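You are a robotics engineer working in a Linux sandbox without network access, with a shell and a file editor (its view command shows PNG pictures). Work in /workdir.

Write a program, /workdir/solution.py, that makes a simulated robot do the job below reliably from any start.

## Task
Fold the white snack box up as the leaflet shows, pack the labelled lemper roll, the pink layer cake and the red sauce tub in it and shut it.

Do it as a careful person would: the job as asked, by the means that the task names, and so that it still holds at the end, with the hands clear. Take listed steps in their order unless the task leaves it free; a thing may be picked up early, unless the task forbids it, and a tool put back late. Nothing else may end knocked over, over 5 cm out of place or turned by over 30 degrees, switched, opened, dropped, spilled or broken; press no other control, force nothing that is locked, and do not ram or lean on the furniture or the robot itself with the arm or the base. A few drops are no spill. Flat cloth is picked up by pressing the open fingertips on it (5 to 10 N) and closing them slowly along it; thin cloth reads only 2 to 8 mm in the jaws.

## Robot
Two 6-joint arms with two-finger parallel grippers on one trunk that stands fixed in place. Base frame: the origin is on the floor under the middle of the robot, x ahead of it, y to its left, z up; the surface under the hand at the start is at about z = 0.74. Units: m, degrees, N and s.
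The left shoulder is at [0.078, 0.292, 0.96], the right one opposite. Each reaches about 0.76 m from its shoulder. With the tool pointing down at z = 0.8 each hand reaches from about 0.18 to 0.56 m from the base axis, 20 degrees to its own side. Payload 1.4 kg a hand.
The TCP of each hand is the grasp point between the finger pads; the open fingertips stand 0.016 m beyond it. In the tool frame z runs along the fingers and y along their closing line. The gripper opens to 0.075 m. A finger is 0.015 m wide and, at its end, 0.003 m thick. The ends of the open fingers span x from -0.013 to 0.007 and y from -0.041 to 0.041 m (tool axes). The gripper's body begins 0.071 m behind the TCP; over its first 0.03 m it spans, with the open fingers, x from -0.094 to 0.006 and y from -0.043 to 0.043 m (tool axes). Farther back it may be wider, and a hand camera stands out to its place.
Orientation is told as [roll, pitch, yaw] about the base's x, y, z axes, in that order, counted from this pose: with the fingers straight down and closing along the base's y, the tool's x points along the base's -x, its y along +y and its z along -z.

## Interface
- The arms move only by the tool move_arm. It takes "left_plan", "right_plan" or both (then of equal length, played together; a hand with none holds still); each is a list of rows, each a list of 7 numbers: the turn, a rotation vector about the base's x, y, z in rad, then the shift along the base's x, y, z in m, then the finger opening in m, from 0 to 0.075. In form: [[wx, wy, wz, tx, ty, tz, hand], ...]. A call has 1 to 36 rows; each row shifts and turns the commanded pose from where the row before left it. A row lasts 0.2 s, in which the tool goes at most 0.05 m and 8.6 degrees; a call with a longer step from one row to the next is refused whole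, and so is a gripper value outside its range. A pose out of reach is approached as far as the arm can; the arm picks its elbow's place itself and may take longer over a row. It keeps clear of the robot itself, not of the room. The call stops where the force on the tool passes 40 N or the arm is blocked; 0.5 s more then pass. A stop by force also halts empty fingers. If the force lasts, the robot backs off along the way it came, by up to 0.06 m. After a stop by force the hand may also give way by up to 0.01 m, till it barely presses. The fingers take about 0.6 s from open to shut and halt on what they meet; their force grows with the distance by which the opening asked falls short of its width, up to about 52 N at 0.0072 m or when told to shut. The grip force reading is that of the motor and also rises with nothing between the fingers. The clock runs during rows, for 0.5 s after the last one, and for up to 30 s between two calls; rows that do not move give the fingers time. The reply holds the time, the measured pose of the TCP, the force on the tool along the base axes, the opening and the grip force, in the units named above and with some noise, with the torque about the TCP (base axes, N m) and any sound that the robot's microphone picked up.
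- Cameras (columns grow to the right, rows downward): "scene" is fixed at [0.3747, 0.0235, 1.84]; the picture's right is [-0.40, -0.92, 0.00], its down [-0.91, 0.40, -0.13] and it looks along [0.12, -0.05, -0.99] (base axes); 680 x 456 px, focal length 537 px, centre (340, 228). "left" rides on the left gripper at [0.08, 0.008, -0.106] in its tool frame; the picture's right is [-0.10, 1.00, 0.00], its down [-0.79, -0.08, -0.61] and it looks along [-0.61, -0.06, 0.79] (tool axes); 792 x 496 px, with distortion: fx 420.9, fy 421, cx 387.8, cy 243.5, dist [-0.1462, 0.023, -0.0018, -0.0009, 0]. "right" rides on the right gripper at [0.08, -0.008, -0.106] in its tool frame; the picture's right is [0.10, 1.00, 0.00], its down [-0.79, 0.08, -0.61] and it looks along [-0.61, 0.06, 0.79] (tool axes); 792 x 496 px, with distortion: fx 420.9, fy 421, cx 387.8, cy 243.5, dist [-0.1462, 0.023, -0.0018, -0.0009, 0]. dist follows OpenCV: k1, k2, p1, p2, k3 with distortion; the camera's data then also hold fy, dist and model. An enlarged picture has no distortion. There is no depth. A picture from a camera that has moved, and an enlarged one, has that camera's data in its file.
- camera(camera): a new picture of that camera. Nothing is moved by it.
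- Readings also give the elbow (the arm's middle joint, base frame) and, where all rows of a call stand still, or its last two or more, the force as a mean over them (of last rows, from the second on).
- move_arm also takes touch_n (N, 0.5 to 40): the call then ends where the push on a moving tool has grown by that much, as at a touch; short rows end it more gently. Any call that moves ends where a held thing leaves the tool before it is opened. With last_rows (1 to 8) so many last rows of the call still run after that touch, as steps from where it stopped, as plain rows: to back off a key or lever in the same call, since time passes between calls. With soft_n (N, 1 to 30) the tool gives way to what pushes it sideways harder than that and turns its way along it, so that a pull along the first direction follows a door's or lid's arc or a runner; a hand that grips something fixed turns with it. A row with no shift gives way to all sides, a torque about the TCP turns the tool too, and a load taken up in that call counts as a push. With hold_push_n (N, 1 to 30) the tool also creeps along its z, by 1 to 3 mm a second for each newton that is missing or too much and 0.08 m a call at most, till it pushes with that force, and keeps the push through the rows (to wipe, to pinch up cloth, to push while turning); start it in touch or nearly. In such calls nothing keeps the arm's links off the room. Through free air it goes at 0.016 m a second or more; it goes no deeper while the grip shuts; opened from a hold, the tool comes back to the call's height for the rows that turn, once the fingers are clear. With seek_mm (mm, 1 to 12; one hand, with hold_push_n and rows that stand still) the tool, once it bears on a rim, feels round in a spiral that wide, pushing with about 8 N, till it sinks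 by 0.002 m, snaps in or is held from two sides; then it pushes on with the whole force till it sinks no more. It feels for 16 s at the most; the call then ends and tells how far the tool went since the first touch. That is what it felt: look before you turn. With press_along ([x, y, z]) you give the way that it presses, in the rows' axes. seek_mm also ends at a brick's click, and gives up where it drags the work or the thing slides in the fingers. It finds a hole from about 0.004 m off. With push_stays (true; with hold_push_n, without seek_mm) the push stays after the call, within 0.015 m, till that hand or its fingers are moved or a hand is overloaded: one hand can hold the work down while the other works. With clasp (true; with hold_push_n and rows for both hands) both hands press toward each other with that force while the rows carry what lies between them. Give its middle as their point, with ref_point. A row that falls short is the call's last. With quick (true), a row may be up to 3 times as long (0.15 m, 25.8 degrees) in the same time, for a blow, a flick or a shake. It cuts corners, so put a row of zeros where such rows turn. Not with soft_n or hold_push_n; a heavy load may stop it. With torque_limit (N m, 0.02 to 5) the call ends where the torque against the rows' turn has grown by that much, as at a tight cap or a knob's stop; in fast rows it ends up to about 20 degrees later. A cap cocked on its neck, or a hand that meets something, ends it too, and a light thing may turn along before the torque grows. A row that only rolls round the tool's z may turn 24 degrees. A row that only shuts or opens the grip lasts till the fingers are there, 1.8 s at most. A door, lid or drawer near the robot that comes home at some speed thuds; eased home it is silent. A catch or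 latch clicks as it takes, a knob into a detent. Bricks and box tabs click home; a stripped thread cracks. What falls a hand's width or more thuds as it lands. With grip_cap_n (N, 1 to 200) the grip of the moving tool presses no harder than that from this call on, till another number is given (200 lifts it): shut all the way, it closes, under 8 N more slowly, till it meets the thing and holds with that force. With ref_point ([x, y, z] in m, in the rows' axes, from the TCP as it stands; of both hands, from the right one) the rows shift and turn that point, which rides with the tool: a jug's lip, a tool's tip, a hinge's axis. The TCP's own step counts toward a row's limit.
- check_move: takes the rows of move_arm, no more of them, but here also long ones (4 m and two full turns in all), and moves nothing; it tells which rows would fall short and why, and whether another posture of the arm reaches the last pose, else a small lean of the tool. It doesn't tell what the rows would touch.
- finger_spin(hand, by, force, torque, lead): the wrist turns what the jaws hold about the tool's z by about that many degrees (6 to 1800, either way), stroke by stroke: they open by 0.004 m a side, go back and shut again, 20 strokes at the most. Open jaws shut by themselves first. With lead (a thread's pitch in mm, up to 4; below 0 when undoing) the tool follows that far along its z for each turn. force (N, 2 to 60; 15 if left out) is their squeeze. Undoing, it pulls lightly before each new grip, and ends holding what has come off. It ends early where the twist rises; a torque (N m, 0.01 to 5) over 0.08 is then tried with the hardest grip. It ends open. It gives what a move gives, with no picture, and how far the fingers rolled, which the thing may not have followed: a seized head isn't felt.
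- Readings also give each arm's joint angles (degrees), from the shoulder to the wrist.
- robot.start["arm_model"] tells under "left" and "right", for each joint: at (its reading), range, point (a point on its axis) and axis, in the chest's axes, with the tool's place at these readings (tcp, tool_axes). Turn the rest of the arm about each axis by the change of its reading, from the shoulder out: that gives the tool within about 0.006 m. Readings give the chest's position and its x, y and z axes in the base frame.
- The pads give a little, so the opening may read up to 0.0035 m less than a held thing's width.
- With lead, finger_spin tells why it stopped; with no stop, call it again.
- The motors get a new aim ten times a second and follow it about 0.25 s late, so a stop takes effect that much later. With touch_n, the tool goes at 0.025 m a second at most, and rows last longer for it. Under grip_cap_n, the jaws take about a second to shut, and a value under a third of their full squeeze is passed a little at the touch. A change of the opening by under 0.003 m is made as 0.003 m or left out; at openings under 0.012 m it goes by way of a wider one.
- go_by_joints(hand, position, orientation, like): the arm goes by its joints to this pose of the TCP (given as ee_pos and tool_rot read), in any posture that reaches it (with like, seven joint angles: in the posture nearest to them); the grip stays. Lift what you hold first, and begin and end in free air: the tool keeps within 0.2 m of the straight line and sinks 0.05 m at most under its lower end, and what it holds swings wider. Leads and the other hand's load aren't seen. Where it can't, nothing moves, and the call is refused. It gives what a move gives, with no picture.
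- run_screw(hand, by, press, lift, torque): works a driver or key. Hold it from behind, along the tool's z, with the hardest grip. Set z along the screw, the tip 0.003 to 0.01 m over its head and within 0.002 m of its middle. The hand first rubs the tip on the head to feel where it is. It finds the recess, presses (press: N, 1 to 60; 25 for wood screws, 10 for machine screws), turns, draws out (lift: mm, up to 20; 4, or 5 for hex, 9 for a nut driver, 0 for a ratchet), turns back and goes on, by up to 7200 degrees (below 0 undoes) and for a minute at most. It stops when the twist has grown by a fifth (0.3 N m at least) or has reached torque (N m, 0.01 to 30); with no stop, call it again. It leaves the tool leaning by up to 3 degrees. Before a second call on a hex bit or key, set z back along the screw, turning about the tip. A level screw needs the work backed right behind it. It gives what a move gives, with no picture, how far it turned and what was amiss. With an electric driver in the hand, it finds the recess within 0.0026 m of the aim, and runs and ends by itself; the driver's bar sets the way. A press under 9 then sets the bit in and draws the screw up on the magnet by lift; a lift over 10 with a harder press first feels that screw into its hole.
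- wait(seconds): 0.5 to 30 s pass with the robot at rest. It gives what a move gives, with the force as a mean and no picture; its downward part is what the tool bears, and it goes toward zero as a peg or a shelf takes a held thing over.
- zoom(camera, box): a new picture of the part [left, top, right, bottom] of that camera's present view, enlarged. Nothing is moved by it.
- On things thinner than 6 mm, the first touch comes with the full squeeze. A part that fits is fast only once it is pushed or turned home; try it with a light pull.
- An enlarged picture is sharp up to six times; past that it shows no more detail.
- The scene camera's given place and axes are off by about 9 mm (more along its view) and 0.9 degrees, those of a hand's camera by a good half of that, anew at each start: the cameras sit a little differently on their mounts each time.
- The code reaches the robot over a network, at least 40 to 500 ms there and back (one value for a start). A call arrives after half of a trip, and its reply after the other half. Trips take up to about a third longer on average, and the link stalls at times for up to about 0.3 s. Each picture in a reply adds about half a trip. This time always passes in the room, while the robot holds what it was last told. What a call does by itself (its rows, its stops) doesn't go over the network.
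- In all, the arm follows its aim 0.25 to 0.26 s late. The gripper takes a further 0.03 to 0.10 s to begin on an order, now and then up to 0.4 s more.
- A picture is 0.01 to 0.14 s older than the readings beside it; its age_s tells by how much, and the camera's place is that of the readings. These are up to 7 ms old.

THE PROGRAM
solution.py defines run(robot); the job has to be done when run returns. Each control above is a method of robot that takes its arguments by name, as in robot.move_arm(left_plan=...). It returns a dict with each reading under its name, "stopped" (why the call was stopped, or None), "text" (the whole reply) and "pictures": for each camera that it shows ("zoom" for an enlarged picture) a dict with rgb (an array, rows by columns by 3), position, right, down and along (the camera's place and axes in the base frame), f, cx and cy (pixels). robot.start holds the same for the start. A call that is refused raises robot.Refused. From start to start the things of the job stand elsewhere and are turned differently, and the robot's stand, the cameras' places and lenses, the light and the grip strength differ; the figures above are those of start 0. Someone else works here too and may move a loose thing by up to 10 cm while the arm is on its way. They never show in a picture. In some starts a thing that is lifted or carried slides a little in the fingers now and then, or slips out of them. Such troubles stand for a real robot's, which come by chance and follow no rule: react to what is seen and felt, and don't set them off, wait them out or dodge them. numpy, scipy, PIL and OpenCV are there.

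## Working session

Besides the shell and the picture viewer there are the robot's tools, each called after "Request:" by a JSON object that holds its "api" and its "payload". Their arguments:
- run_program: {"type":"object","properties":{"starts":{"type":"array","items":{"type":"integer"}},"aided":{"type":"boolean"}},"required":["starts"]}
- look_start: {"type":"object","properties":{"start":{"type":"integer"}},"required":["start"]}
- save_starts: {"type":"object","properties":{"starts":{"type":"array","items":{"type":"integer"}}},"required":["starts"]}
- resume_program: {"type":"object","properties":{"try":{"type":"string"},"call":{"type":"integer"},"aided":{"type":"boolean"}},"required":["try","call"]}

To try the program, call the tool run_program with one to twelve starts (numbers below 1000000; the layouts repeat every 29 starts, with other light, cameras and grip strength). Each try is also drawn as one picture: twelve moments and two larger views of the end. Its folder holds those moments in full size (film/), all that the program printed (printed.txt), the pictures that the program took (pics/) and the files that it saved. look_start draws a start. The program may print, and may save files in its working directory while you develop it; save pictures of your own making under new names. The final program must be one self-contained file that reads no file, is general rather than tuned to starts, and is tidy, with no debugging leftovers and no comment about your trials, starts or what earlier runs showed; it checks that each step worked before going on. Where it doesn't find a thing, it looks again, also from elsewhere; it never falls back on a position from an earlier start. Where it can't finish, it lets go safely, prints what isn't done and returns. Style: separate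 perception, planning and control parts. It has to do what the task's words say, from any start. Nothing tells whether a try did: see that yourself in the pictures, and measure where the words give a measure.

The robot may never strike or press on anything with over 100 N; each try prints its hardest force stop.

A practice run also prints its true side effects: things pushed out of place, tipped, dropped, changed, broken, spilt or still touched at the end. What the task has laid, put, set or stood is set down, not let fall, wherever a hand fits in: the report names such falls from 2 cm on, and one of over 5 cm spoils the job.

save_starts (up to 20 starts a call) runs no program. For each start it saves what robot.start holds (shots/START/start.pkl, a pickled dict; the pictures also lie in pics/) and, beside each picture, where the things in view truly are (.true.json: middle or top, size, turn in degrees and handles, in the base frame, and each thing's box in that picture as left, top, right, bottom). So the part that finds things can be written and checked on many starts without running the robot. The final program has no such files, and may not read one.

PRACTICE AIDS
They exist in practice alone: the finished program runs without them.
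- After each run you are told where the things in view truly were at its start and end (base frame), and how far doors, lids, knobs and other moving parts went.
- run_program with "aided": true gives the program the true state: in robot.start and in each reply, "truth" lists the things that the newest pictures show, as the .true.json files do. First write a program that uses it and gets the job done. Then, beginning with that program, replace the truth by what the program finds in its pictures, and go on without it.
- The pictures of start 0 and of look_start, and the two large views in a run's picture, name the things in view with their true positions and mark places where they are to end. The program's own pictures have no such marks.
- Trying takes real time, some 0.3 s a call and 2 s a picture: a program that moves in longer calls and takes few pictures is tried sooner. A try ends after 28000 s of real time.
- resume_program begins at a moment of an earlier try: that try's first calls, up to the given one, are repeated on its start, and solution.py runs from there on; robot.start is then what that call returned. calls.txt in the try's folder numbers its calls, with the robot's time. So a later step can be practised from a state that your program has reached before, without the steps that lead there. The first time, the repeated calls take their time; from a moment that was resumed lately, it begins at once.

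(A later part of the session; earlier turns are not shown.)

```bash
cd /workdir && cat src/a_math.py src/b_model.py
```

```text
import re
from itertools import islice

import numpy as np
import cv2
from scipy.spatial import ConvexHull, cKDTree
from scipy.spatial.transform import Rotation

# ----------------------------------------------------------------------------
# Geometry
# ----------------------------------------------------------------------------
MM = 0.001
X, Y, Z = np.eye(3)
HANDS = ('left', 'right')
SIDE = {'left': 1.0, 'right': -1.0}
OTHER = {'left': 'right', 'right': 'left'}
TOOL_DOWN = np.diag([-1.0, 1.0, -1.0])


def vec(*v):
    return np.array(v, float)


def unit(v):
    v = np.asarray(v, float)
    return v / np.linalg.norm(v)


def level(v):
    return v * vec(1, 1, 0)


def bearing(v):
    return np.degrees(np.arctan2(v[1], v[0]))


def sind(a):
    return np.sin(np.radians(a))


def cosd(a):
    return np.cos(np.radians(a))


def wrap(a, period=360.0):
    return (a + period / 2) % period - period / 2


def exp_rot(w):
    return cv2.Rodrigues(np.asarray(w, float))[0]


def log_rot(R):
    return Rotation.from_matrix(R).as_rotvec()


def turn(axis, degrees):
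    return exp_rot(np.asarray(axis, float) * np.radians(degrees))


def rot_x(t):
    c, s = np.cos(t), np.sin(t)
    return np.array([[1.0, 0, 0], [0, c, -s], [0, s, c]])


def rot_y(t):
    c, s = np.cos(t), np.sin(t)
    return np.array([[c, 0, s], [0, 1.0, 0], [-s, 0, c]])


def rot_z(t):
    c, s = np.cos(t), np.sin(t)
    return np.array([[c, -s, 0], [s, c, 0], [0, 0, 1.0]])


def from_rpy(rpy):
    return Rotation.from_euler('xyz', rpy, degrees=True).as_matrix() @ TOOL_DOWN


def to_rpy(R):
    return Rotation.from_matrix(R @ TOOL_DOWN).as_euler('xyz', degrees=True)


def tool_frame(z, x=None, y=None):
    """Tool axes with the fingers along z and the x or y axis as near as may be to the one given."""
    z = unit(z)
    if x is not None:
        x = unit(x - z * np.dot(x, z))
        return np.column_stack([x, np.cross(z, x), z])
    y = unit(y - z * np.dot(y, z))
    return np.column_stack([np.cross(y, z), y, z])


# ----------------------------------------------------------------------------
# The arms: yaw, shoulder, elbow, wrist pitch, wrist yaw, roll
# ----------------------------------------------------------------------------
UPPER_ARM, FOREARM, FOREARM_BEND, WRIST = 0.264, 0.25224, np.radians(13.76), 0.074
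WRIST_TO_TCP = vec(0.0443, 0.0, 0.166)
JOINT_RANGE = np.radians([[-148, 173], [-88, 118], [22, 175], [-88, 88], [2, 178], [-118, 118]])
JOINT_STIFFNESS = vec(80, 80, 80, 10, 10, 10)
JOINT_GIVE = vec(0.0005, 0.0005, 0.0023, 0.009, 0.012, 0.005)
SHOULDER = {hand: vec(0.06, 0.3 * SIDE[hand], 0.96) for hand in HANDS}


def arm_links(hand, q):
    """TCP, tool axes, and a point on and the direction of each joint's axis."""
    s = SIDE[hand]
    p0 = SHOULDER[hand]
    R1 = rot_z(-s * q[0])
    p1 = p0 + 0.02 * R1[:, 0]
    p2 = p1 + UPPER_ARM * (R1 @ rot_y(q[1]))[:, 2]
    p3 = p2 + FOREARM * (R1 @ rot_y(q[1] + q[2] - FOREARM_BEND))[:, 2]
    R4 = R1 @ rot_y(q[1] + q[2] + q[3])
    p4 = p3 + WRIST * R4[:, 2]
    R5 = R4 @ rot_x(-s * (q[4] - np.pi / 2))
    R = R5 @ rot_z(-s * q[5])
    axes = np.array([-s * Z, R1[:, 1], R1[:, 1], R1[:, 1], -s * R4[:, 0], -s * R5[:, 2]])
    return p4 + R @ WRIST_TO_TCP, R, np.array([p0, p1, p2, p3, p4, p4]), axes


def forward(hand, q):
    return arm_links(hand, q)[:2]


def jacobian(hand, q):
    p, _, points, axes = arm_links(hand, q)
    return np.vstack([np.cross(axes, p - points).T, axes.T])


def inverse(hand, p, R):
    s = SIDE[hand]
    w = p - R @ WRIST_TO_TCP - SHOULDER[hand]
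    yaw = np.arctan2(w[1], w[0])
    M = rot_z(-yaw) @ R
    swing = -np.arcsin(np.clip(M[1, 2], -1, 1))
    pitch = np.arctan2(M[0, 2], M[2, 2])
    if pitch < -1.0:
        pitch += 2 * np.pi
    N = rot_x(-swing) @ rot_y(-pitch) @ M
    out = np.hypot(w[0], w[1]) - 0.02 - WRIST * np.sin(pitch)
    up = w[2] - WRIST * np.cos(pitch)
    c = (out ** 2 + up ** 2 - UPPER_ARM ** 2 - FOREARM ** 2) / (2 * UPPER_ARM * FOREARM)
    if abs(c) > 1:
        return None
    bend = np.arccos(c)
    shoulder = np.arctan2(out, up) - np.arctan2(FOREARM * np.sin(bend), UPPER_ARM + FOREARM * c)
    elbow = bend + FOREARM_BEND
    return vec(-s * yaw, shoulder, elbow, pitch - shoulder - elbow, np.pi / 2 - s * swing,
               -s * np.arctan2(N[1, 0], N[0, 0]))


def joint_margin(q):
    """Degrees left to the nearest joint limit; below zero out of reach."""
    if q is None:
        return -99.0
    return np.degrees(min((q - JOINT_RANGE[:, 0]).min(), (JOINT_RANGE[:, 1] - q).min()))


# ----------------------------------------------------------------------------
# The carton. Its frame: x to the right wall, y to the lid, z up from the table; lengths in mm.
# ----------------------------------------------------------------------------
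TABLE = 0.74
HALF_CARD = 1.5


class Panel:
    """One face of the blank: its crease (a point and the direction away from it) and its cut edges."""

    def __init__(self, parent, crease, away, *cuts):
        self.parent = parent
        self.crease = vec(*crease, HALF_CARD)
        self.away = vec(*away, 0)
        self.axis = np.cross(self.away, Z)
        self.cuts = [np.array(c, float) for c in cuts]
        corners = np.vstack(self.cuts).astype(np.float32)
        self.hull = cv2.convexHull(corners, clockwise=False)[:, 0].astype(float)

    def mirrored(self, sx, sy, parent):
        flip = vec(sx, sy)
        cuts = [(c * flip)[::int(sx * sy)] for c in self.cuts]
        return Panel(parent, self.crease[:2] * flip, self.away[:2] * flip, *cuts)


def arc(cx, cy, r, a0, a1, n):
    return [(cx + r * cosd(a), cy + r * sind(a)) for a in np.linspace(a0, a1, n)]


def carton_panels():
    """All panels, parents first. Cut edges run with the card on their left."""
    slots = [[(x - 2.6, y - 13.1), (x - 2.6, y + 13.1), (x + 2.6, y + 13.1), (x + 2.6, y - 13.1), (x - 2.6, y - 13.1)]
             for x in (-91.3, 91.3) for y in (-32.2, 32.2)]
    corners = [[(98.2 * sx, 61.5 * sy)] for sx in (-1, 1) for sy in (-1, 1)]
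    P = {'base': Panel(None, (0, 0), (0, 1), *slots, *corners)}
    P['front'] = Panel('base', (0, -61.5), (0, -1), [(-95, -126), (-11, -126)], arc(0, -126, 11, 180, 0, 7),
                       [(11, -126), (95, -126)], [(95, -61.5)], [(-95, -61.5)])
    P['back'] = Panel('base', (0, 61.5), (0, 1), [(95, 126.5), (87, 126.5)], [(-87, 126.5), (-95, 126.5)],
                      [(95, 61.5)], [(-95, 61.5)])
    P['lid'] = Panel('back', (0, 126.5), (0, 1), [(87, 126.5)], [(-87, 126.5)], [(87, 239.4), (87, 246), (82, 246)],
                     [(-82, 246), (-87, 246), (-87, 239.4)])
    P['flap'] = Panel('lid', (0, 246), (0, 1), [(82, 246)] + arc(60, 282.5, 22, 0, 90, 5)
                      + arc(-60, 282.5, 22, 90, 180, 5) + [(-82, 246)])
    ear = Panel(None, (95, 0), (1, 0), [(95, 64.8), (147.8, 64.8), (151.7, 68.8), (151.7, 108.3), (127, 122), (95, 124)])
    outer = Panel(None, (98.2, 0), (1, 0), [(98.2, -62.9), (163.3, -62.9), (163.3, -58.6)],
                  [(163.3, 58.6), (163.3, 62.9), (98.2, 62.9)])
    rim = Panel(None, (163.3, 0), (1, 0), [(163.3, -58.6), (170, -58.6)], [(170, 58.6), (163.3, 58.6)])
    tab = [(232, 20.3), (235, 22.3), (235, 42.3), (232, 44.5)]
    inner = Panel(None, (170, 0), (1, 0), [(170, -58.6), (232, -55.7)] + [(x, -y) for x, y in tab[::-1]] + tab
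                  + [(232, 55.7), (170, 58.6)])
    wing = Panel(None, (87, 0), (1, 0), [(87, 129.2), (95.3, 130.6), (104.7, 134.6), (114.3, 141.6), (124, 151.7),
                                         (133, 163.2), (142.3, 179.6), (142.3, 219.4), (87, 239.4)])
    for s in (1, -1):
        P['front ear', s] = ear.mirrored(s, -1, 'front')
        P['back ear', s] = ear.mirrored(s, 1, 'back')
        P['outer', s] = outer.mirrored(s, 1, 'base')
        P['rim', s] = rim.mirrored(s, 1, ('outer', s))
        P['inner', s] = inner.mirrored(s, 1, ('rim', s))
        P['wing', s] = wing.mirrored(s, 1, 'lid')
    return P


PANELS = carton_panels()
NAMES = list(PANELS)
CREASES = NAMES[1:]


def creases_above(name):
    return [] if name == 'base' else creases_above(PANELS[name].parent) + [name]


MOVED_BY = np.array([[c in creases_above(n) for c in CREASES] for n in NAMES], float)


class Carton:
    """Where the carton lies, how far each crease is bent (degrees) and which panel is flat on the table."""

    def __init__(self, centre, yaw, bends=None, flat='base'):
        self.centre = vec(centre[0], centre[1], TABLE)
        self.yaw, self.flat = yaw, flat
        self.bends = dict.fromkeys(CREASES, 0.0) if bends is None else dict(bends)

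    def bent(self, bends):
        return Carton(self.centre, self.yaw, {**self.bends, **bends}, self.flat)

    def lying_on(self, flat):
        return Carton(self.centre, self.yaw, self.bends, flat)

    def towards(self, other, share):
        bends = {c: v + share * (other.bends[c] - v) for c, v in self.bends.items()}
        return Carton(self.centre + share * (other.centre - self.centre), self.yaw + share * wrap(other.yaw - self.yaw),
                      bends, self.flat)

    @property
    def axes(self):
        return rot_z(np.radians(self.yaw))

    def at(self, x, y, z=0.0):
        return self.centre + self.axes @ vec(x, y, z) * MM

    def local(self, p):
        return (p - self.centre) @ self.axes / MM

    def frames(self):
        """For each panel (R, t): its point p of the flat blank (mm) is at R p MM + t."""
        F = {'base': (self.axes, self.centre)}
        for name in CREASES:
            panel = PANELS[name]
            R, t = F[panel.parent]
            fold = turn(panel.axis, self.bends[name])
            F[name] = (R @ fold, t + R @ (panel.crease - fold @ panel.crease) * MM)
        tip, origin = self.axes @ F[self.flat][0].T, F[self.flat][1]
        return {name: (tip @ R, self.centre + tip @ (t - origin)) for name, (R, t) in F.items()}

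    def on(self, name, x, y, z=HALF_CARD):
        R, t = self.frames()[name]
        return R @ vec(x, y, z) * MM + t

    def normal(self, name):
        """The direction in which a panel's inner face looks."""
        return self.frames()[name][0][:, 2]

    def pieces(self):
        """The corners of each panel."""
        return [prism(PANELS[name].hull, 0, 2 * HALF_CARD) * MM @ R.T + t for name, (R, t) in self.frames().items()]


def panel_samples(panel, spacing=9.0):
    rim = [a + (b - a) * t for a, b in zip(panel.hull, np.roll(panel.hull, -1, 0))
           for t in np.arange(0, 1, min(1, spacing / 2 / np.linalg.norm(b - a)))]
    low, high = panel.hull.min(0), panel.hull.max(0)
    grid = [(x, y) for x in np.arange(low[0], high[0], 2 * spacing) for y in np.arange(low[1], high[1], 2 * spacing)
            if cv2.pointPolygonTest(panel.hull.astype(np.float32), (x, y), False) > 0]
    flat = np.array(rim + grid)
    return np.column_stack([flat, np.full(len(flat), HALF_CARD)]) * MM


PANEL_SAMPLES = {name: panel_samples(panel) for name, panel in PANELS.items()}


def carton_points(carton, without=()):
    return np.vstack([PANEL_SAMPLES[n] @ R.T + t for n, (R, t) in carton.frames().items() if n not in without])


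# ----------------------------------------------------------------------------
# The snacks. A snack's frame has x across it, y along it and z up from its foot; lengths in mm.
# ----------------------------------------------------------------------------
def prism(outline, *levels):
    return np.array([(x, y, z) for z in levels for x, y in outline], float)


def oblong(width, length):
    return [(sx * width / 2, sy * length / 2) for sx in (-1, 1) for sy in (-1, 1)]


def disc(diameter):
    return arc(0, 0, diameter / 2, 0, 337.5, 16)


class Snack:
    """Shape and colours of a thing to pack, the force to hold it with, and where it stands."""

    def __init__(self, name, body, face, colour, face_colour, squeeze, foot=0 * Z, yaw=0.0):
        self.name, self.body, self.face, self.colour, self.face_colour = name, body, face, colour, face_colour
        self.squeeze, self.foot, self.yaw = squeeze, foot, yaw

    @property
    def size(self):
        return np.ptp(self.body, axis=0) * MM

    @property
    def round(self):
        return abs(self.size[0] - self.size[1]) < MM

    def at(self, foot, yaw):
        return Snack(**{**vars(self), 'foot': np.array(foot, float), 'yaw': yaw})

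    def placed(self, points):
        return points * MM @ rot_z(np.radians(self.yaw)).T + self.foot

    def points(self):
        return piece_points([self.placed(self.body)])


SNACKS = [Snack('lemper roll', np.vstack([prism(oblong(38, 60), 7, 27), prism(oblong(26, 58), 0, 34)]),
                prism(oblong(29, 56), 34), 'green', 'pale', 4.5),
          Snack('layer cake', prism(oblong(32, 60), 0, 22), prism(oblong(32, 60), 22), 'pink', 'pink', 4.0),
          Snack('sauce tub', np.vstack([prism(disc(47), 22, 26), prism(disc(40), 0)]), prism(disc(36), 26), 'red', 'pale', 4.5)]


# ----------------------------------------------------------------------------
# The robot's shape, as convex pieces given by their corners
# ----------------------------------------------------------------------------
def cuboid(xs, ys, zs):
    return np.array([(x, y, z) for x in xs for y in ys for z in zs], float)


def piece_points(pieces):
    """Corners of convex pieces and points on the lines between them."""
    return np.vstack([(c[:, None] * t + c[::3] * (1 - t)).reshape(-1, 3) for c in pieces for t in (0.2, 0.5, 0.8)] + pieces)


def rod(a, b, radius):
    axis = unit(b - a)
    u = unit(np.cross(axis, X if abs(axis[0]) < 0.7 else Y))
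    ring = np.array([cosd(t) * u + sind(t) * np.cross(axis, u) for t in range(0, 360, 45)]) * radius
    return np.vstack([a + ring, b + ring])


FINGER = [np.array([(5, 0, 16), (-8, 0, 15), (6, 3, 15), (-8, 3, 15), (11, 0, -58), (11, 22, -58), (-59, 0, -58), (-59, 16, -58)], float),
          np.array([(11, 0, -58), (11, 22, -58), (-59, 0, -58), (-59, 16, -58), (12, 0, -72), (12, 23, -72), (-90, 0, -72), (-90, 16, -72)], float)]
PALM = [cuboid((-94, 6), (-50, 50), (-95, -71)), rod(vec(-44, 0, -90), vec(-44, 0, -140), 34)]
CAMERA_MOUNT = [rod(vec(-20, 0, -125), vec(85, 0, -118), 7), cuboid((72, 106), (-24, 24), (-136, -102))]


def gripper_pieces(opening):
    """The gripper's pieces in the tool frame (m): fingers, palm, camera."""
    fingers = [(piece + vec(0, opening / MM / 2, 0)) * vec(1, s, 1) for piece in FINGER for s in (1, -1)]
    return [piece * MM for piece in fingers + PALM + CAMERA_MOUNT]


def slider_piece(opening, hand):
    """The plate that carries one finger and reaches across the hand camera's view."""
    ends = (vec(-38, 24) + opening / MM / 2) * SIDE[hand]
    return cuboid((-20, 12), ends, (-80, -66)) * MM


def arm_pieces(hand, q):
    """Wrist motor, wrist, forearm and upper arm in the base frame."""
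    _, _, joints, axes = arm_links(hand, q)
    motor = rod(joints[4] - 0.035 * SIDE[hand] * axes[4], joints[4] + 0.098 * SIDE[hand] * axes[4], 0.036)
    return [motor] + [rod(joints[i], joints[i + 1], 0.048) for i in (3, 2, 1)]


def robot_pieces(hand, q, opening):
    p, R = forward(hand, q)
    return [piece @ R.T + p for piece in gripper_pieces(opening)] + arm_pieces(hand, q)
```

```bash
cd /workdir && cat src/d_plan.py | head -420
```

```text
# ----------------------------------------------------------------------------
# Planning: poses, reach and clearance
# ----------------------------------------------------------------------------
class Setback(Exception):
    """A step that didn't go as planned; it may be tried again."""


OPEN = 0.075
HAND_AT = {-1: 'left', 1: 'right'}
TIP = vec(-1.5, 0, 16) * MM
PLATE = vec(12, 0, -66) * MM


class Aim:
    """A pose for a hand: the tool point `offset` lies at `point` and pushes with `force` and `moment`."""

    def __init__(self, point, axes, opening, offset=TIP, force=0 * Z, moment=0 * Z):
        self.point, self.axes, self.opening = point, axes, opening
        self.offset, self.force, self.moment = offset, force, moment

    def but(self, **changes):
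        return Aim(**{**vars(self), **changes})

    def shifted(self, shift):
        return self.but(point=self.point + shift)

    def turned(self, centre, axis, degrees):
        R = turn(axis, degrees)
        return self.but(point=centre + R @ (self.point - centre), axes=R @ self.axes)

    def relaxed(self):
        return self.but(force=0 * Z, moment=0 * Z)

    def withdrawn(self, distance):
        return self.relaxed().shifted(-distance * self.axes[:, 2])

    def towards(self, other, share):
        mixed = {k: v + share * (vars(other)[k] - v) for k, v in vars(self).items()}
        return Aim(**{**mixed, 'axes': exp_rot(share * log_rot(other.axes @ self.axes.T)) @ self.axes})

    def joints(self, hand):
        return inverse(hand, self.point - self.axes @ self.offset, self.axes)

    def torques(self, hand, q):
        return jacobian(hand, q).T @ np.r_[self.force, self.moment + np.cross(self.axes @ self.offset, self.force)]

    def command(self, hand, q):
        """The joint angles to ask for, so that the soft joints stand at q and give the force."""
        if not (self.force.any() or self.moment.any()):
            return q
        return q + self.torques(hand, q) * (1 / JOINT_STIFFNESS + JOINT_GIVE)


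def aim_of(hand, q, opening):
    p, R = forward(hand, q)
    return Aim(p + R @ TIP, R, opening)


def pad(opening, side):
    """The end of one finger's pad in the tool frame; side is the sign of that finger's y."""
    return TIP + Y * side * opening / 2


def pointing(heading, lean):
    """The direction that is `lean` degrees from straight down toward a level heading."""
    return unit(heading) * sind(lean) - Z * cosd(lean)


def reach_margin(hand, aims):
    """The least joint margin over some aims and over the commands that their forces take."""
    margins = []
    for aim in aims:
        q = aim.joints(hand)
        margins += [joint_margin(q)] + ([] if q is None else [joint_margin(aim.command(hand, q))])
    return min(margins)


def trunk_margin(hand, q, opening):
    """How far the hand and wrist stay ahead of the space that the robot keeps for its own trunk."""
    corners = np.vstack(robot_pieces(hand, q, opening)[:-2])
    return np.min(corners[corners[:, 2] < 1.03, 0], initial=1.0) - 0.18


def feasible(hand, aims, obstacles=None, clearance=0.003):
    if reach_margin(hand, aims) < 5:
        return False
    poses = [(aim, aim.joints(hand)) for aim in aims]
    return (all(trunk_margin(hand, aim.command(hand, q), aim.opening) > 0 for aim, q in poses) and
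            (obstacles is None or all(room(hand, q, aim.opening, obstacles, clearance) >= clearance for aim, q in poses)))


def gap(pieces, points, beyond=0.06):
    """How near convex pieces come to points; anything farther than `beyond` counts as that far."""
    least = beyond
    for corners in pieces:
        near = points[((points > corners.min(0) - least) & (points < corners.max(0) + least)).all(1)]
        if len(near):
            planes = ConvexHull(corners).equations
            least = min(least, (near @ planes[:, :3].T + planes[:, 3]).max(1).min())
    return least


def rest_aim(hand):
    return Aim(vec(0.27, 0.40 * SIDE[hand], 0.93), TOOL_DOWN, OPEN)


def lookout_aim(hand):
    return Aim(vec(0.34, 0.15 * SIDE[hand], 0.95), tool_frame(pointing(X, 10), x=turn(Z, 20 * SIDE[hand]) @ -X), OPEN)


def room(hand, q, opening, obstacles, beyond=0.06):
    """How far an arm stays from the table and from some points."""
    pieces = robot_pieces(hand, q, opening)
    return min(gap(pieces, obstacles, beyond), np.vstack(pieces)[:, 2].min() - TABLE)


def outward(hand, point):
    return unit(level(point - SHOULDER[hand]))


def plan_travel(hand, start, goal, obstacles, wanted=0.02):
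    """The aims of a way through free air: the first one that keeps clear, else the clearest."""
    def raised(aim, height):
        options = [aim.shifted(height * Z - back * outward(hand, aim.point))
                   for back in (0, 0.04, 0.08, 0.12)]
        return [a for a in options if reach_margin(hand, [a]) > 3][:1]

    def clearance(way):
        joints = [aim.joints(hand) for aim in [start] + way]
        opening = max(start.opening, goal.opening)
        ends = [room(hand, q, opening, obstacles) for q in (joints[0], joints[-1])]
        least = wanted
        for a, b in zip(joints, joints[1:]):
            for share in np.linspace(0, 1, 2 + int(abs(b - a).max() / 0.12))[1:]:
                q = a + (b - a) * share
                allowed = [end + 0.03 * abs(q - e).max() - 0.003 for end, e in zip(ends, (joints[0], joints[-1]))]
                least = min(least, room(hand, q, opening, obstacles) + wanted - min(wanted, *allowed))
        return least

    start, goal = start.relaxed(), goal.relaxed()
    if reach_margin(hand, [start, goal]) < 0:
        raise Setback('a pose is out of reach of the %s hand' % hand)
    ways = [[]] + [raised(start, a) * (a > 0) + middle + raised(goal, b) * (b > 0)
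                   for middle in ([], [rest_aim(hand)])
                   for a, b in ((0, 0.06), (0.06, 0), (0.06, 0.06), (0, 0.14), (0.14, 0), (0.14, 0.14), (0.24, 0.24))]
    best = (-np.inf, [])
    for way in ways:
        best = max(best, (clearance(way + [goal]), way + [goal]), key=lambda pair: pair[0])
        if best[0] >= wanted:
            break
    return best[1]


def plan_survey(hand, carton):
    """Poses from which a hand's camera sees the flat blank, as unlike each other as may be."""
    s = SIDE[hand]
    middle = vec(np.clip(carton.centre[0], 0.40, 0.46), s * np.clip(s * carton.centre[1], -0.08, 0.2), TABLE)
    aims = [Aim(middle + vec(dx, dy * s, z), tool_frame(pointing(heading, lean), x=turn(Z, roll * s) @ -X), OPEN)
            for dx, dy, z, heading, lean, roll in ((-0.07, 0.04, 0.12, X, 0, 0), (-0.02, 0.10, 0.09, -s * Y, 20, -60),
                                                   (-0.02, 0.02, 0.07, X, 25, 20), (-0.04, -0.02, 0.08, -s * Y, 15, -10),
                                                   (0.0, 0.12, 0.10, -s * Y, 5, -100))]
    return [aim for aim in aims if feasible(hand, [aim])]


# ----------------------------------------------------------------------------
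# Planning: strokes that fold the card
# ----------------------------------------------------------------------------
class Bench:
    """The places at which the box is worked on. On side 1 the flat blank has its lid to the robot's right;
    side -1 is the mirror image. `setback` brings the unfolded box nearer to the robot."""

    def __init__(self, side, setback):
        self.side = side
        self.flat = self.place(0.45 - setback, 0.0, 180)
        self.tipped = self.place(0.47 - min(setback, 0.025), 0.15, 148).lying_on('back')
        self.level = self.place(0.44 - min(setback, 0.055), 0.03, 160)
        self.turned = self.place(0.44 - min(setback, 0.02), 0.05, 243)
        self.square = self.place(0.43, 0.0, 270)

    def place(self, x, y, yaw):
        return Carton((x, y * self.side), 90 + self.side * (yaw - 90))


def back_wall_hold(carton, side):
    """The open fingertips keep the back wall flat on the table."""
    heading = turn(Z, 7 * side) @ -carton.axes[:, 1]
    return Aim(carton.at(30 * side, 88, 3), tool_frame(pointing(heading, 20), x=heading), OPEN, force=-20 * Z)


def plan_raising(carton, side, squeeze):
    """The end of one pad bears on the front wall's cut edge and raises the base by friction."""
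    push, opening = carton.axes[:, 1], 0.03
    axes = tool_frame(pointing(push, 15), x=side * carton.axes[:, 0])
    aims = []
    for t in (0, 7, 14, 22, 30, 38, 46, 54, 62):
        tipped = carton.lying_on('back').bent({'back': t})
        force = vec(0, np.interp(t, (30, 60), (squeeze, squeeze - 2)), np.interp(t, (0, 14, 30, 60), (0, 2.2, 2.3, 1.9)))
        aims.append(Aim(tipped.on('front', 35 * side, -126, 0), axes, opening, front_pad(carton, axes, opening),
                        tipped.frames()['base'][0] @ force))
    return aims


def front_grip(carton, side, y=-74, opening=0.0, tilt=0.0):
    """The hand that raised the base has the front wall, beside the notch."""
    return pinch(carton, 'front', -40 * side, y, 25 * side, side, opening, tilt)


def plan_leading(side, start, end, count, press, pivot=61.5):
    """The hand on the front wall leads the box from one state to another and presses its line y = pivot on the table."""
    aims = []
    for share in np.linspace(0, 1, count + 1)[1:]:
        carton = start.towards(end, share)
        aim = front_grip(carton, side)
        aims.append(aim.but(force=-press * Z, moment=np.cross(carton.at(0, pivot) - aim.point, -press * Z)))
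    return aims


def plan_overfolding(carton, bench):
    """The base is slid aside and laid far over toward the lid, for a wall springs back by almost half."""
    start, end = bench.tipped.bent({'back': 60}), bench.tipped.bent({'back': 148})
    return plan_leading(bench.side, carton.bent({'back': 45}), start, 3, 1) + plan_leading(bench.side, start, end, 6, 5)


def plan_front_wall(bench):
    """The base comes down on the table again, and the front wall is bent past upright."""
    side, level = bench.side, bench.level.lying_on('back').bent({'back': 45})
    halfway = bench.tipped.towards(level, 0.45).bent({'back': 85})
    return (plan_leading(side, bench.tipped.bent({'back': 148}), halfway, 3, 0.5) + plan_leading(side, halfway, level, 2, 0)
            + plan_leading(side, bench.level, bench.level.bent({'front': 45}), 1, 4, 40)
            + plan_leading(side, bench.level.bent({'front': 45}), bench.level.bent({'front': 118}), 4, 3, 40))


def plan_turning(bench):
    upright = {'front': 90}
    return (plan_leading(bench.side, bench.level.bent({'front': 118}), bench.level.bent(upright), 2, 2, 0)
            + plan_leading(bench.side, bench.level.bent(upright), bench.turned.bent(upright), 6, 0.5, -61.5))


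def plan_counter(hold, aims, grip_of_table=0.15):
    """The holding hand's aims: it takes that part of the other hand's level force which the table doesn't."""
    out = []
    for aim in aims:
        size = np.linalg.norm(level(aim.force)) + 1e-9
        out.append(hold.but(force=hold.force - level(aim.force) * max(1 + grip_of_table * hold.force[2] / size, 0)))
    return out


def pinch(carton, name, x, y, slant, camera, opening=0.0, tilt=0.0):
    """Fingertips on a panel's point (x, y), pointing at its crease, slanted in its plane and tilted out of it."""
    R, panel = carton.frames()[name][0], PANELS[name]
    side = X if panel.away[1] else Y
    along = R @ turn(panel.axis, tilt) @ (-panel.away * cosd(slant) - side * sind(slant))
    return Aim(carton.on(name, x, y), tool_frame(along, x=camera * (R @ side)), opening)


def leaning(carton, side, inward, forward, roll=0.0):
    """Tool axes for a hand that comes from one side and from the front; unrolled, its camera is at the front."""
    along = carton.axes @ vec(-side * np.tan(np.radians(inward)), np.tan(np.radians(forward)), -1)
    return tool_frame(along, x=carton.axes @ vec(side * sind(roll), -cosd(roll), 0))


FINGER_RIBS = np.vstack([np.linspace(FINGER[0][i], FINGER[0][j], 38) for i, j in ((0, 4), (2, 5), (1, 6), (3, 7))]) * MM


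def touch(carton, name, x, y, axes, force, opening=0.0, offset=TIP):
    """The finger that `offset` is on, or both, lie against a panel's outer face, the tip over its point (x, y), and push."""
    R, t = carton.frames()[name]
    aim = Aim(carton.on(name, x, y, 0), axes, opening, offset, force * R[:, 2])
    ribs = np.vstack([(FINGER_RIBS + Y * opening / 2) * vec(1, s, 1) for s in (1, -1) if s * offset[1] >= 0])
    ribs = ((ribs - offset) @ axes.T + aim.point - t) @ R / MM
    hull = PANELS[name].hull.astype(np.float32)
    depth = max([0] + [z for u, v, z in ribs if cv2.pointPolygonTest(hull, (float(u), float(v)), False) >= 0])
    return aim.shifted(-depth * MM * R[:, 2])


def front_pad(carton, axes, opening):
    return pad(opening, -np.sign(axes[:, 1] @ carton.axes[:, 1]))


def with_run_out(aims, before, after, back):
    """A stroke with a way in, a second's rest at its end and a way out."""
    end = aims[-1].relaxed()
    return [aims[0].relaxed().shifted(before)] + aims + aims[-1:] * 5 + [end, end.shifted(after), end.shifted(after).withdrawn(back)]


def plan_front_ear(carton, side):
    """An ear springs back by almost half, so it is pushed round till it lies on its wall."""
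    ear, back = ('front ear', side), carton.axes[:, 1]
    aims = [touch(carton.bent({ear: t}), ear, side * 127, -89.5, leaning(carton, side, 30, 15), 3.3)
            for t in (0, 30, 60, 90, 120, 150, 174)]
    return with_run_out(aims, -0.012 * back, 0.01 * back, 0.08)


def plan_back_ear(carton, side):
    """The back wall is not held: it follows the finger forward and then backward."""
    ear, back = ('back ear', side), carton.axes[:, 1]
    stations = ((0, carton.bends['back'], 46, 28), (20, 85, 46, 30), (55, 88, 44, 34), (90, 85, 40, 40),
                (120, 78, 37, 40), (145, 70, 34, 41), (170, 62, 32, 42))
    aims = [touch(carton.bent({ear: t, 'back': wall}), ear, side * 133, 83.5, leaning(carton, side, inward, forward, -21), 2.8)
            for t, wall, inward, forward in stations]
    return with_run_out(aims, 0.008 * back, -0.01 * back, 0.08)


def plan_righting(carton, side):
    """A push from behind on the lid's wing sets the back wall upright."""
    aims = [touch(carton.bent({'back': t}), ('wing', side), side * 122, 178, leaning(carton, side, 55, 22, -20), force)
            for t, force in ((38, 0), (55, 0.4), (70, 0.7), (82, 1.0), (92, 1.5))]
    out = side * carton.axes[:, 0]
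    return [aims[0].shifted(0.05 * out)] + aims + [aims[3].relaxed()] + [aims[2].relaxed().shifted(d * out) for d in (0.02, 0.05)]


def plan_side_wall(carton, side):
    """The leading finger, hooked under the free edge, raises the outer wall and lays the inner wall over level."""
    stations = ((14, 0, 48, 8, 48, 0, 1.0, 0.8), (25, 0, 47, 10, 45, 0, 1.9, 1.2), (42, 0, 43, 15, 42, 0, 1.9, 0.6),
                (65, 0, 35, 22, 42, 0, 1.9, 0), (90, 0, 22, 28, 44, 0, 2.5, 0), (90, 30, 12, 31, 46, 0, 4.5, 0),
                (90, 60, 5, 31, 44, 0.036, 4.5, -0.5), (90, 88, 0, 31, 40, 0.072, 4.5, -1.2))
    aims, inner = [], ('inner', side)
    for outer, rim, inward, forward, reach, opening, push, drag in stations:
        bent, axes = carton.bent({('outer', side): outer, ('rim', side): rim, inner: 0}), leaning(carton, side, inward, forward)
        leading = pad(opening, -side * np.sign(axes[:, 1] @ carton.axes[:, 0]))
        aim = touch(bent, inner, side * (170 + reach), 5, axes, push, opening, leading)
        aims.append(aim.but(force=aim.force - drag * side * bent.frames()[inner][0][:, 0]))
    return aims


def plan_tuck(carton, side):
    """One finger takes the inner wall down while the other keeps the outer wall upright."""
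    inward = -side * carton.axes[:, 0]
    stations = ((84, 5, 55, 31, 0.072, 4, 1.2), (75, 12, 45, 35, 0.056, 4, 1.2), (75, 22, 34, 40, 0.052, 2.5, 1.2),
                (75, 36, 25, 44, 0.05, 1.5, 1.2), (86, 38, 25, 44, 0.028, 0.5, 1.2), (93, 38, 25, 44, 0.016, 0, 0.8))
    return [Aim(carton.at(side * x, y, z), leaning(carton, side, 0, lean), opening, force=push * inward - press * Z)
            for x, y, z, lean, opening, press, push in stations]


def side_hold(carton, side, opening, press):
    """The fingers are astride a side wall and the plate between them bears on its top."""
    return Aim(carton.at(side * 95, -29, 68), leaning(carton, side, 0, 44), opening, PLATE, -press * Z)


def box_hold(carton, side):
    """How the hand of one side keeps the box down: clear of the ear and the wing, as far as those are folded."""
    if carton.bends['front ear', side] < 45:
        return pinch(carton, 'front', side * 65, -72, side * 30, side).but(force=-8 * Z)
    if carton.bends['inner', side] < 45:
        return pinch(carton, 'front', side * 52, -94, side * 37, side).but(force=-8 * Z)
    if carton.bends['wing', side] < 45:
        return side_hold(carton, side, 0.0, 12)
    return pinch(carton, 'front', side * 45, -94, side * 37, side).but(force=-10 * Z)


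def plan_squaring(carton, side, bench):
    """The holding hand slides the box to its place and sets the front wall upright."""
    end = Carton(bench.square.centre, bench.square.yaw, {**carton.bends, 'front': 90})
    return [box_hold(carton.towards(end, share), side).but(force=-0.5 * Z) for share in (0.33, 0.66, 1)] + [box_hold(end, side)]


def plan_bracing(hold, aims):
    """The holding hand's aims: it takes most of the other hand's level force."""
    forces = [-0.8 * level(aim.force) for aim in aims]
    return [hold.but(force=hold.force + f, moment=hold.moment + np.cross(level(aim.point - hold.point), f))
            for aim, f in zip(aims, forces)]


def plan_flap(carton, side):
    """The pinched flap is turned by a couple that leaves the lid's own crease unloaded; then the upper finger goes on."""
    aims, crease, couple = [], carton.on('lid', side * 45, 246), 0.28
    force = -couple / 0.1195 * carton.normal('lid')
    for t in (22, 40, 58, 76):
        aim = pinch(carton.bent({'flap': t}), 'flap', side * 45, 291, side * 45, side)
        aims.append(aim.but(force=force, moment=couple * carton.axes[:, 0] + np.cross(crease - aim.point, force)))
    for t, opening, back, down in ((76, 0.0, 1.3, 6.0), (78, 0.012, 1.3, 6.2), (86, 0.05, 1.4, 6.4), (100, 0.05, 2.2, 6.2),
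                                   (112, 0.05, 3.0, 5.6)):
        upper = pad(opening, np.sign(aim.axes[2, 1]))
        aims.append(Aim(carton.bent({'flap': t, 'lid': 6}).on('flap', side * 45, 291, 0), aim.axes, opening, upper,
                        carton.axes @ vec(0, back, -down)))
    return aims


def plan_wing(carton, side):
    """The front finger takes the wing round, low down, where that hardly bends the lid; then wing and lid are squeezed."""
    wing, axes = ('wing', side), leaning(carton, side, 52, 0, -90)
    aims = [touch(carton.bent({wing: t}), wing, side * 124, 171, axes, 4.8, opening, front_pad(carton, axes, opening))
            for t, opening in ((0, 0.064), (30, 0.064), (60, 0.064), (90, 0.064), (115, 0.06), (138, 0.04))]
    leave = [aims[5].relaxed(), aims[4].relaxed(), aims[3].withdrawn(0.01), aims[3].withdrawn(0.06)]
    shut = Aim(carton.on('lid', side * 52, 171, 3), axes, 0.0)
    return [aims[0].relaxed().shifted(0.012 * carton.axes[:, 1])] + aims + [shut] * 8 + leave


FORK = 0.037


def plan_fork_entry(carton, side):
    """The front fingertip takes the flap down while the other comes to lie behind the lid."""
    axes, aims = leaning(carton, side, 45, 0, 90), []
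    for t, opening, back, down in ((carton.bends['flap'], 0.06, -0.2, 0.5), (92, 0.054, 0.2, 2.4), (112, 0.044, 1.2, 3.6)):
        corner = front_pad(carton, axes, opening) + 6.5 * MM * X
        aims.append(Aim(carton.bent({'flap': t}).on('flap', side * 25, 286, 0), axes, opening, corner, carton.axes @ vec(0, back, -down)))
    return [aims[0].relaxed().shifted(0.02 * Z + 0.005 * carton.axes[:, 1])] + aims + [lid_fork(carton, side, carton.bends['lid'])]


def lid_fork(carton, side, angle):
    """The fingertips are astride the flap's crease, and press so steeply that the table's friction holds the box."""
    bent = carton.bent({'lid': angle, 'flap': np.interp(angle, (20, 62), (127, 117))})
    axes = leaning(carton, side, np.interp(angle, (10, 60), (45, 32)), np.interp(angle, (5, 60), (0, 22)), 90)
    across = -np.sign(axes[:, 1] @ carton.axes[:, 1]) * axes[:, 1] * FORK / 2
    faces = np.array([bent.normal('lid'), bent.normal('flap'), carton.axes[:, 0]])
    touched = [bent.on('lid', 0, 246, 0) + across, bent.on('flap', 0, 246, 0) - across, carton.at(side * 25, 0)]
    middle = np.linalg.solve(faces, (faces * touched).sum(1))
    push = carton.axes @ pointing(-Y, np.interp(angle, (0, 12, 65), (0, 10, 4)))
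    lever = np.cross(middle - bent.on('lid', 0, 126.5), push) @ carton.axes[:, 0]
    force = np.interp(angle - carton.bends['lid'], (0, 12), (4.0, 0.28 / max(lever, 0.05)))
    return Aim(middle, axes, FORK, vec(5, 0, 16) * MM, force * push)


def plan_shutting(carton, side, start):
    """The front finger lets the flap go and passes over the front wall; the rear one presses the lid home."""
    aims = []
    for t, forward, opening, press in ((start + 3, 6, 0.05, 3.0), (max(start + 6, 82), 2, 0.064, 3.5), (91, 2, 0.064, 8)):
```

```bash
cd /workdir && sed -n 420,626p src/d_plan.py
```

```text
    for t, forward, opening, press in ((start + 3, 6, 0.05, 3.0), (max(start + 6, 82), 2, 0.064, 3.5), (91, 2, 0.064, 8)):
        axes = leaning(carton, side, 32, forward, 90)
        rear = (front_pad(carton, axes, opening) + 6.5 * MM * X) * vec(1, -1, 1)
        aims.append(Aim(carton.bent({'lid': t}).on('lid', side * 25, 210, 0), axes, opening, rear, -press * Z))
    return aims


# ----------------------------------------------------------------------------
# Planning: sliding the flat blank
# ----------------------------------------------------------------------------
FOLLOWS = 0.75  # the share of the fingertips' way that the blank goes along with
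SLIDE_SPOTS = [(sx * x, y) for sx in (1, -1) for x, y in ((20, -95), (60, -102), (60, -35), (60, 35), (60, 95), (62, 152), (62, 218), (10, 230),
                                                          (45, 275), (130, -35), (130, 35), (205, -30), (205, 30), (114, 195))]


def blank_insets():
    """How far each point of the flat blank lies inside its outline; the base's middle is at (320, 320)."""
    mask = np.zeros((640, 640), np.uint8)
    for panel in PANELS.values():
        cv2.fillConvexPoly(mask, (panel.hull[:, ::-1] + 320).round().astype(np.int32), 1)
    return cv2.distanceTransform(cv2.morphologyEx(mask, cv2.MORPH_CLOSE, round_kernel(2)), cv2.DIST_L2, 5)


BLANK_INSETS = blank_insets()


def stays_on_blank(point, start, led):
    """Whether a fingertip is still on the blank, which lags behind the place that it is led to."""
    places = [start.towards(led, share).local(point)[:2] for share in (FOLLOWS - 0.15, 1)]
    return all(BLANK_INSETS[tuple(np.clip(place + 320, 0, 639).astype(int))] > 10 for place in places)


def plan_slide_way(carton, goal, tabletop):
    """The places through which the blank goes to its goal, clear of what stands behind it."""
    count = int(max(abs(wrap(goal.yaw - carton.yaw)) / 8, np.linalg.norm(goal.centre - carton.centre) / 0.03)) + 1
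    way = [carton.towards(goal, k / count) for k in range(1, count + 1)]
    return [carton] + [Carton(c.centre - tabletop.overrun(c) * X, c.yaw) for c in way]


def pressing_aims(hand, way, spot):
    """Shut fingertips press on a spot of the blank and pull it along against the table's friction."""
    points, aims = [carton.at(*spot, 3) for carton in way], []
    for before, point in zip(points[:1] + points, points):
        out = outward(hand, point)
        lean = np.interp((point - SHOULDER[hand]) @ out, (0.25, 0.42, 0.62), (-12, 0, 35))
        pull = (point - before) / max(np.linalg.norm(point - before), 0.005)
        aims.append(Aim(point, tool_frame(pointing(out, lean), x=-out), 0.0, force=2.3 * pull - 6 * Z))
    return aims


def plan_slide(way, tabletop):
    """Both hands' aims for the longest stroke along the way; they must be far apart to turn the blank."""
    options = {hand: [] for hand in HANDS}
    for hand in HANDS:
        for spot in SLIDE_SPOTS:
            aims = pressing_aims(hand, way, spot)
            good = [tabletop.inset(a.point) > 0.02 and stays_on_blank(a.point, way[0], led) and feasible(hand, [a, a.withdrawn(0.03)])
                    for a, led in zip(aims, way)]
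            options[hand].append(aims[:(good + [False]).index(False)])
    pairs = []
    for left in options['left']:
        for right in options['right']:
            spans = [a.point - b.point for a, b in zip(left, right)]
            count = ([np.linalg.norm(span) > 0.2 and span[1] > 0.14 for span in spans] + [False]).index(False)
            if count > 1:
                pairs.append((count, min(min(span[1] for span in spans[:count]), 0.3), left[:count], right[:count]))
    for _, _, left, right in sorted(pairs, key=lambda pair: pair[:2], reverse=True):
        if all(gap(robot_pieces('left', a.joints('left'), 0), piece_points(robot_pieces('right', b.joints('right'), 0))) > 0.04
               for a, b in zip(left, right)):
            return {'left': left, 'right': right}
    raise Setback('the hands cannot both get at the blank')


def swept_points(carton, bench, tabletop):
    """Where the box and the hands will come near the table while it is brought to the bench and folded."""
    walls = {'front': 90, 'back': 60}
    legs = ((bench.flat.lying_on('back').bent({'back': 45}), bench.tipped.bent({'back': 60})),
            (bench.tipped.bent({'back': 60}), bench.tipped.bent({'back': 138})),
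            (bench.level.bent(walls), bench.turned.bent(walls)), (bench.turned.bent(walls), bench.square.bent(walls)))
    states = plan_slide_way(carton, bench.flat, tabletop) + [a.towards(b, t) for a, b in legs for t in np.linspace(0, 1, 7)]
    points = [carton_points(state) for state in states]
    for side, hand in HAND_AT.items():
        under = plan_side_wall(bench.square.bent(walls), side)[0]
        for aim in plan_back_ear(bench.square.bent(walls), side)[:3] + [under, under.shifted(-0.035 * side * Y)]:
            points.append(piece_points(robot_pieces(hand, aim.joints(hand), aim.opening)[:8]))
    points = np.vstack(points)
    return points[points[:, 2] < TABLE + 0.042]


# ----------------------------------------------------------------------------
# Planning: moving the snacks
# ----------------------------------------------------------------------------
GRASP = vec(-2, 0, 8) * MM
HOVER = 0.065
# Ways into the box that leave room for the hand: x, y, the hand's heading from the box's y, its lean and its tilt.
SLOTS = {'lemper roll': ((-50, 3, 4, 27, 6), (-48, 4, 10, 28, 0)),
         'layer cake': ((-1, 4, 8, 30, 0), (-1, 8, 8, 35, 0)),
         'sauce tub': ((49, 6, -19, 31, -3), (48, 4, 100, 7, -13))}


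class Grip:
    """How a hand has a snack: its heading from the snack's length, its lean that way and its tilt across it."""

    def __init__(self, hand, heading, lean, tilt=0.0):
        self.hand, self.heading, self.lean, self.tilt = hand, heading, lean, tilt

    def width(self, snack):
        return snack.size[int(not snack.round and abs(sind(self.heading)) > 0.75)]

    def aim(self, snack, spare):
        """The aim on a snack, with the fingers `spare` wider than it."""
        ahead = turn(Z, snack.yaw + self.heading) @ Y
        axes = turn(ahead, self.tilt) @ tool_frame(pointing(ahead, self.lean), x=-ahead)
        height = 0.0165 + 0.03 * abs(sind(self.tilt))
        return Aim(snack.foot + height * Z, axes, float(np.clip(self.width(snack) + spare, 0, OPEN)), GRASP)

    def approach(self, snack):
        aim = self.aim(snack, 0.036)
        return [aim.withdrawn(d) for d in (HOVER, HOVER / 2, 0)]

    def carry(self, stations):
        """Aims through places of the snack; the wrist turns the way that its range allows."""
        def roll(snack):
            return wrap(snack.yaw + self.heading + 90 - bearing(snack.foot - SHOULDER[self.hand]))

        aims = []
        for a, b in zip(stations, stations[1:]):
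            count = 1 + int(max(np.linalg.norm(b.foot - a.foot) / 0.045, abs(roll(b) - roll(a)) / 25))
            for share in np.linspace(0, 1, count + 1)[1:]:
                foot = a.foot + share * (b.foot - a.foot)
                yaw = roll(a) + share * (roll(b) - roll(a)) + bearing(foot - SHOULDER[self.hand]) - 90 - self.heading
                aims.append((a.at(foot, yaw), self.aim(a.at(foot, yaw), 0)))
        return aims

    def can_carry(self, stations, obstacles):
        carried = self.carry(stations)
        return (feasible(self.hand, [aim for _, aim in carried], obstacles, 0.001) and
                all(gap([snack.placed(snack.body)], obstacles, 0.004) >= 0.004 for snack, _ in carried[:-1]))


def lifted(snack, height):
    return snack.at(vec(*snack.foot[:2], TABLE + height), snack.yaw)


def hands_for(snack):
    return sorted(HANDS, key=lambda hand: np.linalg.norm(snack.foot - SHOULDER[hand]))


def packing_grips(snack, obstacles):
    """The grips on a snack that will also fit into the box, each with its slot."""
    for hand in hands_for(snack):
        for slot in SLOTS[snack.name]:
            handy = bearing(outward(hand, snack.foot)) - 90 - snack.yaw
            for heading in ([handy + d for d in (0, 30, -30, 60, -60, 90, -90)] if snack.round else (0, 180)):
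                grip = Grip(hand, heading, *slot[3:])
                if feasible(hand, grip.approach(snack), obstacles):
                    yield grip, slot[:3]


def plan_packing(snack, carton, obstacles):
    """A grip and the snack's stations: low to the box, up, over its wall and down into the snack's slot."""
    for grip, (x, y, heading) in packing_grips(snack, obstacles):
        yaw = carton.yaw + heading - grip.heading
        end = [snack.at(carton.at(x, y - 20, 80), yaw), snack.at(carton.at(x, y - 8, 40), yaw), snack.at(carton.at(x, y, 3), yaw)]
        for beside in (snack.at(carton.at(-165 * SIDE[grip.hand], -25), yaw), snack):
            for height in (0.015, 0.048):
                stations = [snack, lifted(snack, height), lifted(beside, height), lifted(beside, 0.08)] + end
                if grip.can_carry(stations, obstacles):
                    return grip, stations
    return None


def any_grips(snack, obstacles):
    """All grips that reach a snack, the squarest first."""
    headings = ([(h, 0) for h in range(0, 360, 30)] if snack.round else
                [(h + d, abs(d) / 15 + 3 * (h % 180 > 0)) for h in (0, 90, 180, 270) for d in (0, 15, -15, 30, -30)])
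    grips = [(cost + abs(tilt) / 15 + abs(lean - 15) / 25 + rank, Grip(hand, heading, lean, tilt))
             for rank, hand in enumerate(hands_for(snack)) for heading, cost in headings
             for lean in (-30, -15, 0, 15, 28, 38, 46) for tilt in (0, 12, -12)]
    return (grip for _, grip in sorted(grips, key=lambda pair: pair[0]) if feasible(grip.hand, grip.approach(snack), obstacles))


def crowding(feet, swept, others):
    """How far places fall short of leaving room for the work and for fingers between the snacks."""
    short = np.maximum(0.05 - cKDTree(swept[:, :2]).query(feet[..., :2])[0], 0)
    return short + sum(np.maximum(0.095 - np.linalg.norm(feet - other.foot, axis=-1), 0) for other in others)


def plan_parking(snack, others, swept, tabletop, obstacles):
    """A grip and the stations that bring a snack to a free place, turned so that it can be packed from there."""
    feet = MAP_POINTS[::4, ::4].reshape(-1, 3)
    known = tabletop.bare[tabletop.cells(feet)] | (np.linalg.norm(feet - snack.foot, axis=1) < 0.06)
    feet = feet[known & (tabletop.inset(feet) > 0.04) & (cKDTree(obstacles).query(feet)[0] > 0.045)]
    for grip in islice(any_grips(snack, obstacles), 12):
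        out = np.linalg.norm(level(feet - SHOULDER[grip.hand]), axis=1)
        cost = (20 * crowding(feet, swept, others) + 0.3 * np.linalg.norm(feet - snack.foot, axis=1) + 2 * np.maximum(abs(out - 0.42) - 0.12, 0)
                + 3 * np.maximum(0.07 - tabletop.inset(feet), 0) + 99 * (out > 0.61))
        for foot in feet[np.argsort(cost)[:40]]:
            for twist in (0, 30, -30, 60, -60):
                yaw = bearing(foot - SHOULDER[grip.hand]) + twist * SIDE[grip.hand] - 90
                for parked in (snack.at(foot, yaw + flip) for flip in ([-grip.heading] if snack.round else (0, 180))):
                    if feasible(grip.hand, grip.approach(parked), obstacles) and next(packing_grips(parked, obstacles), None):
                        for height in (0.012, 0.045):
                            stations = [snack, lifted(snack, height), lifted(parked, height), parked]
                            if grip.can_carry(stations, obstacles):
                                return grip, stations
    return None
```

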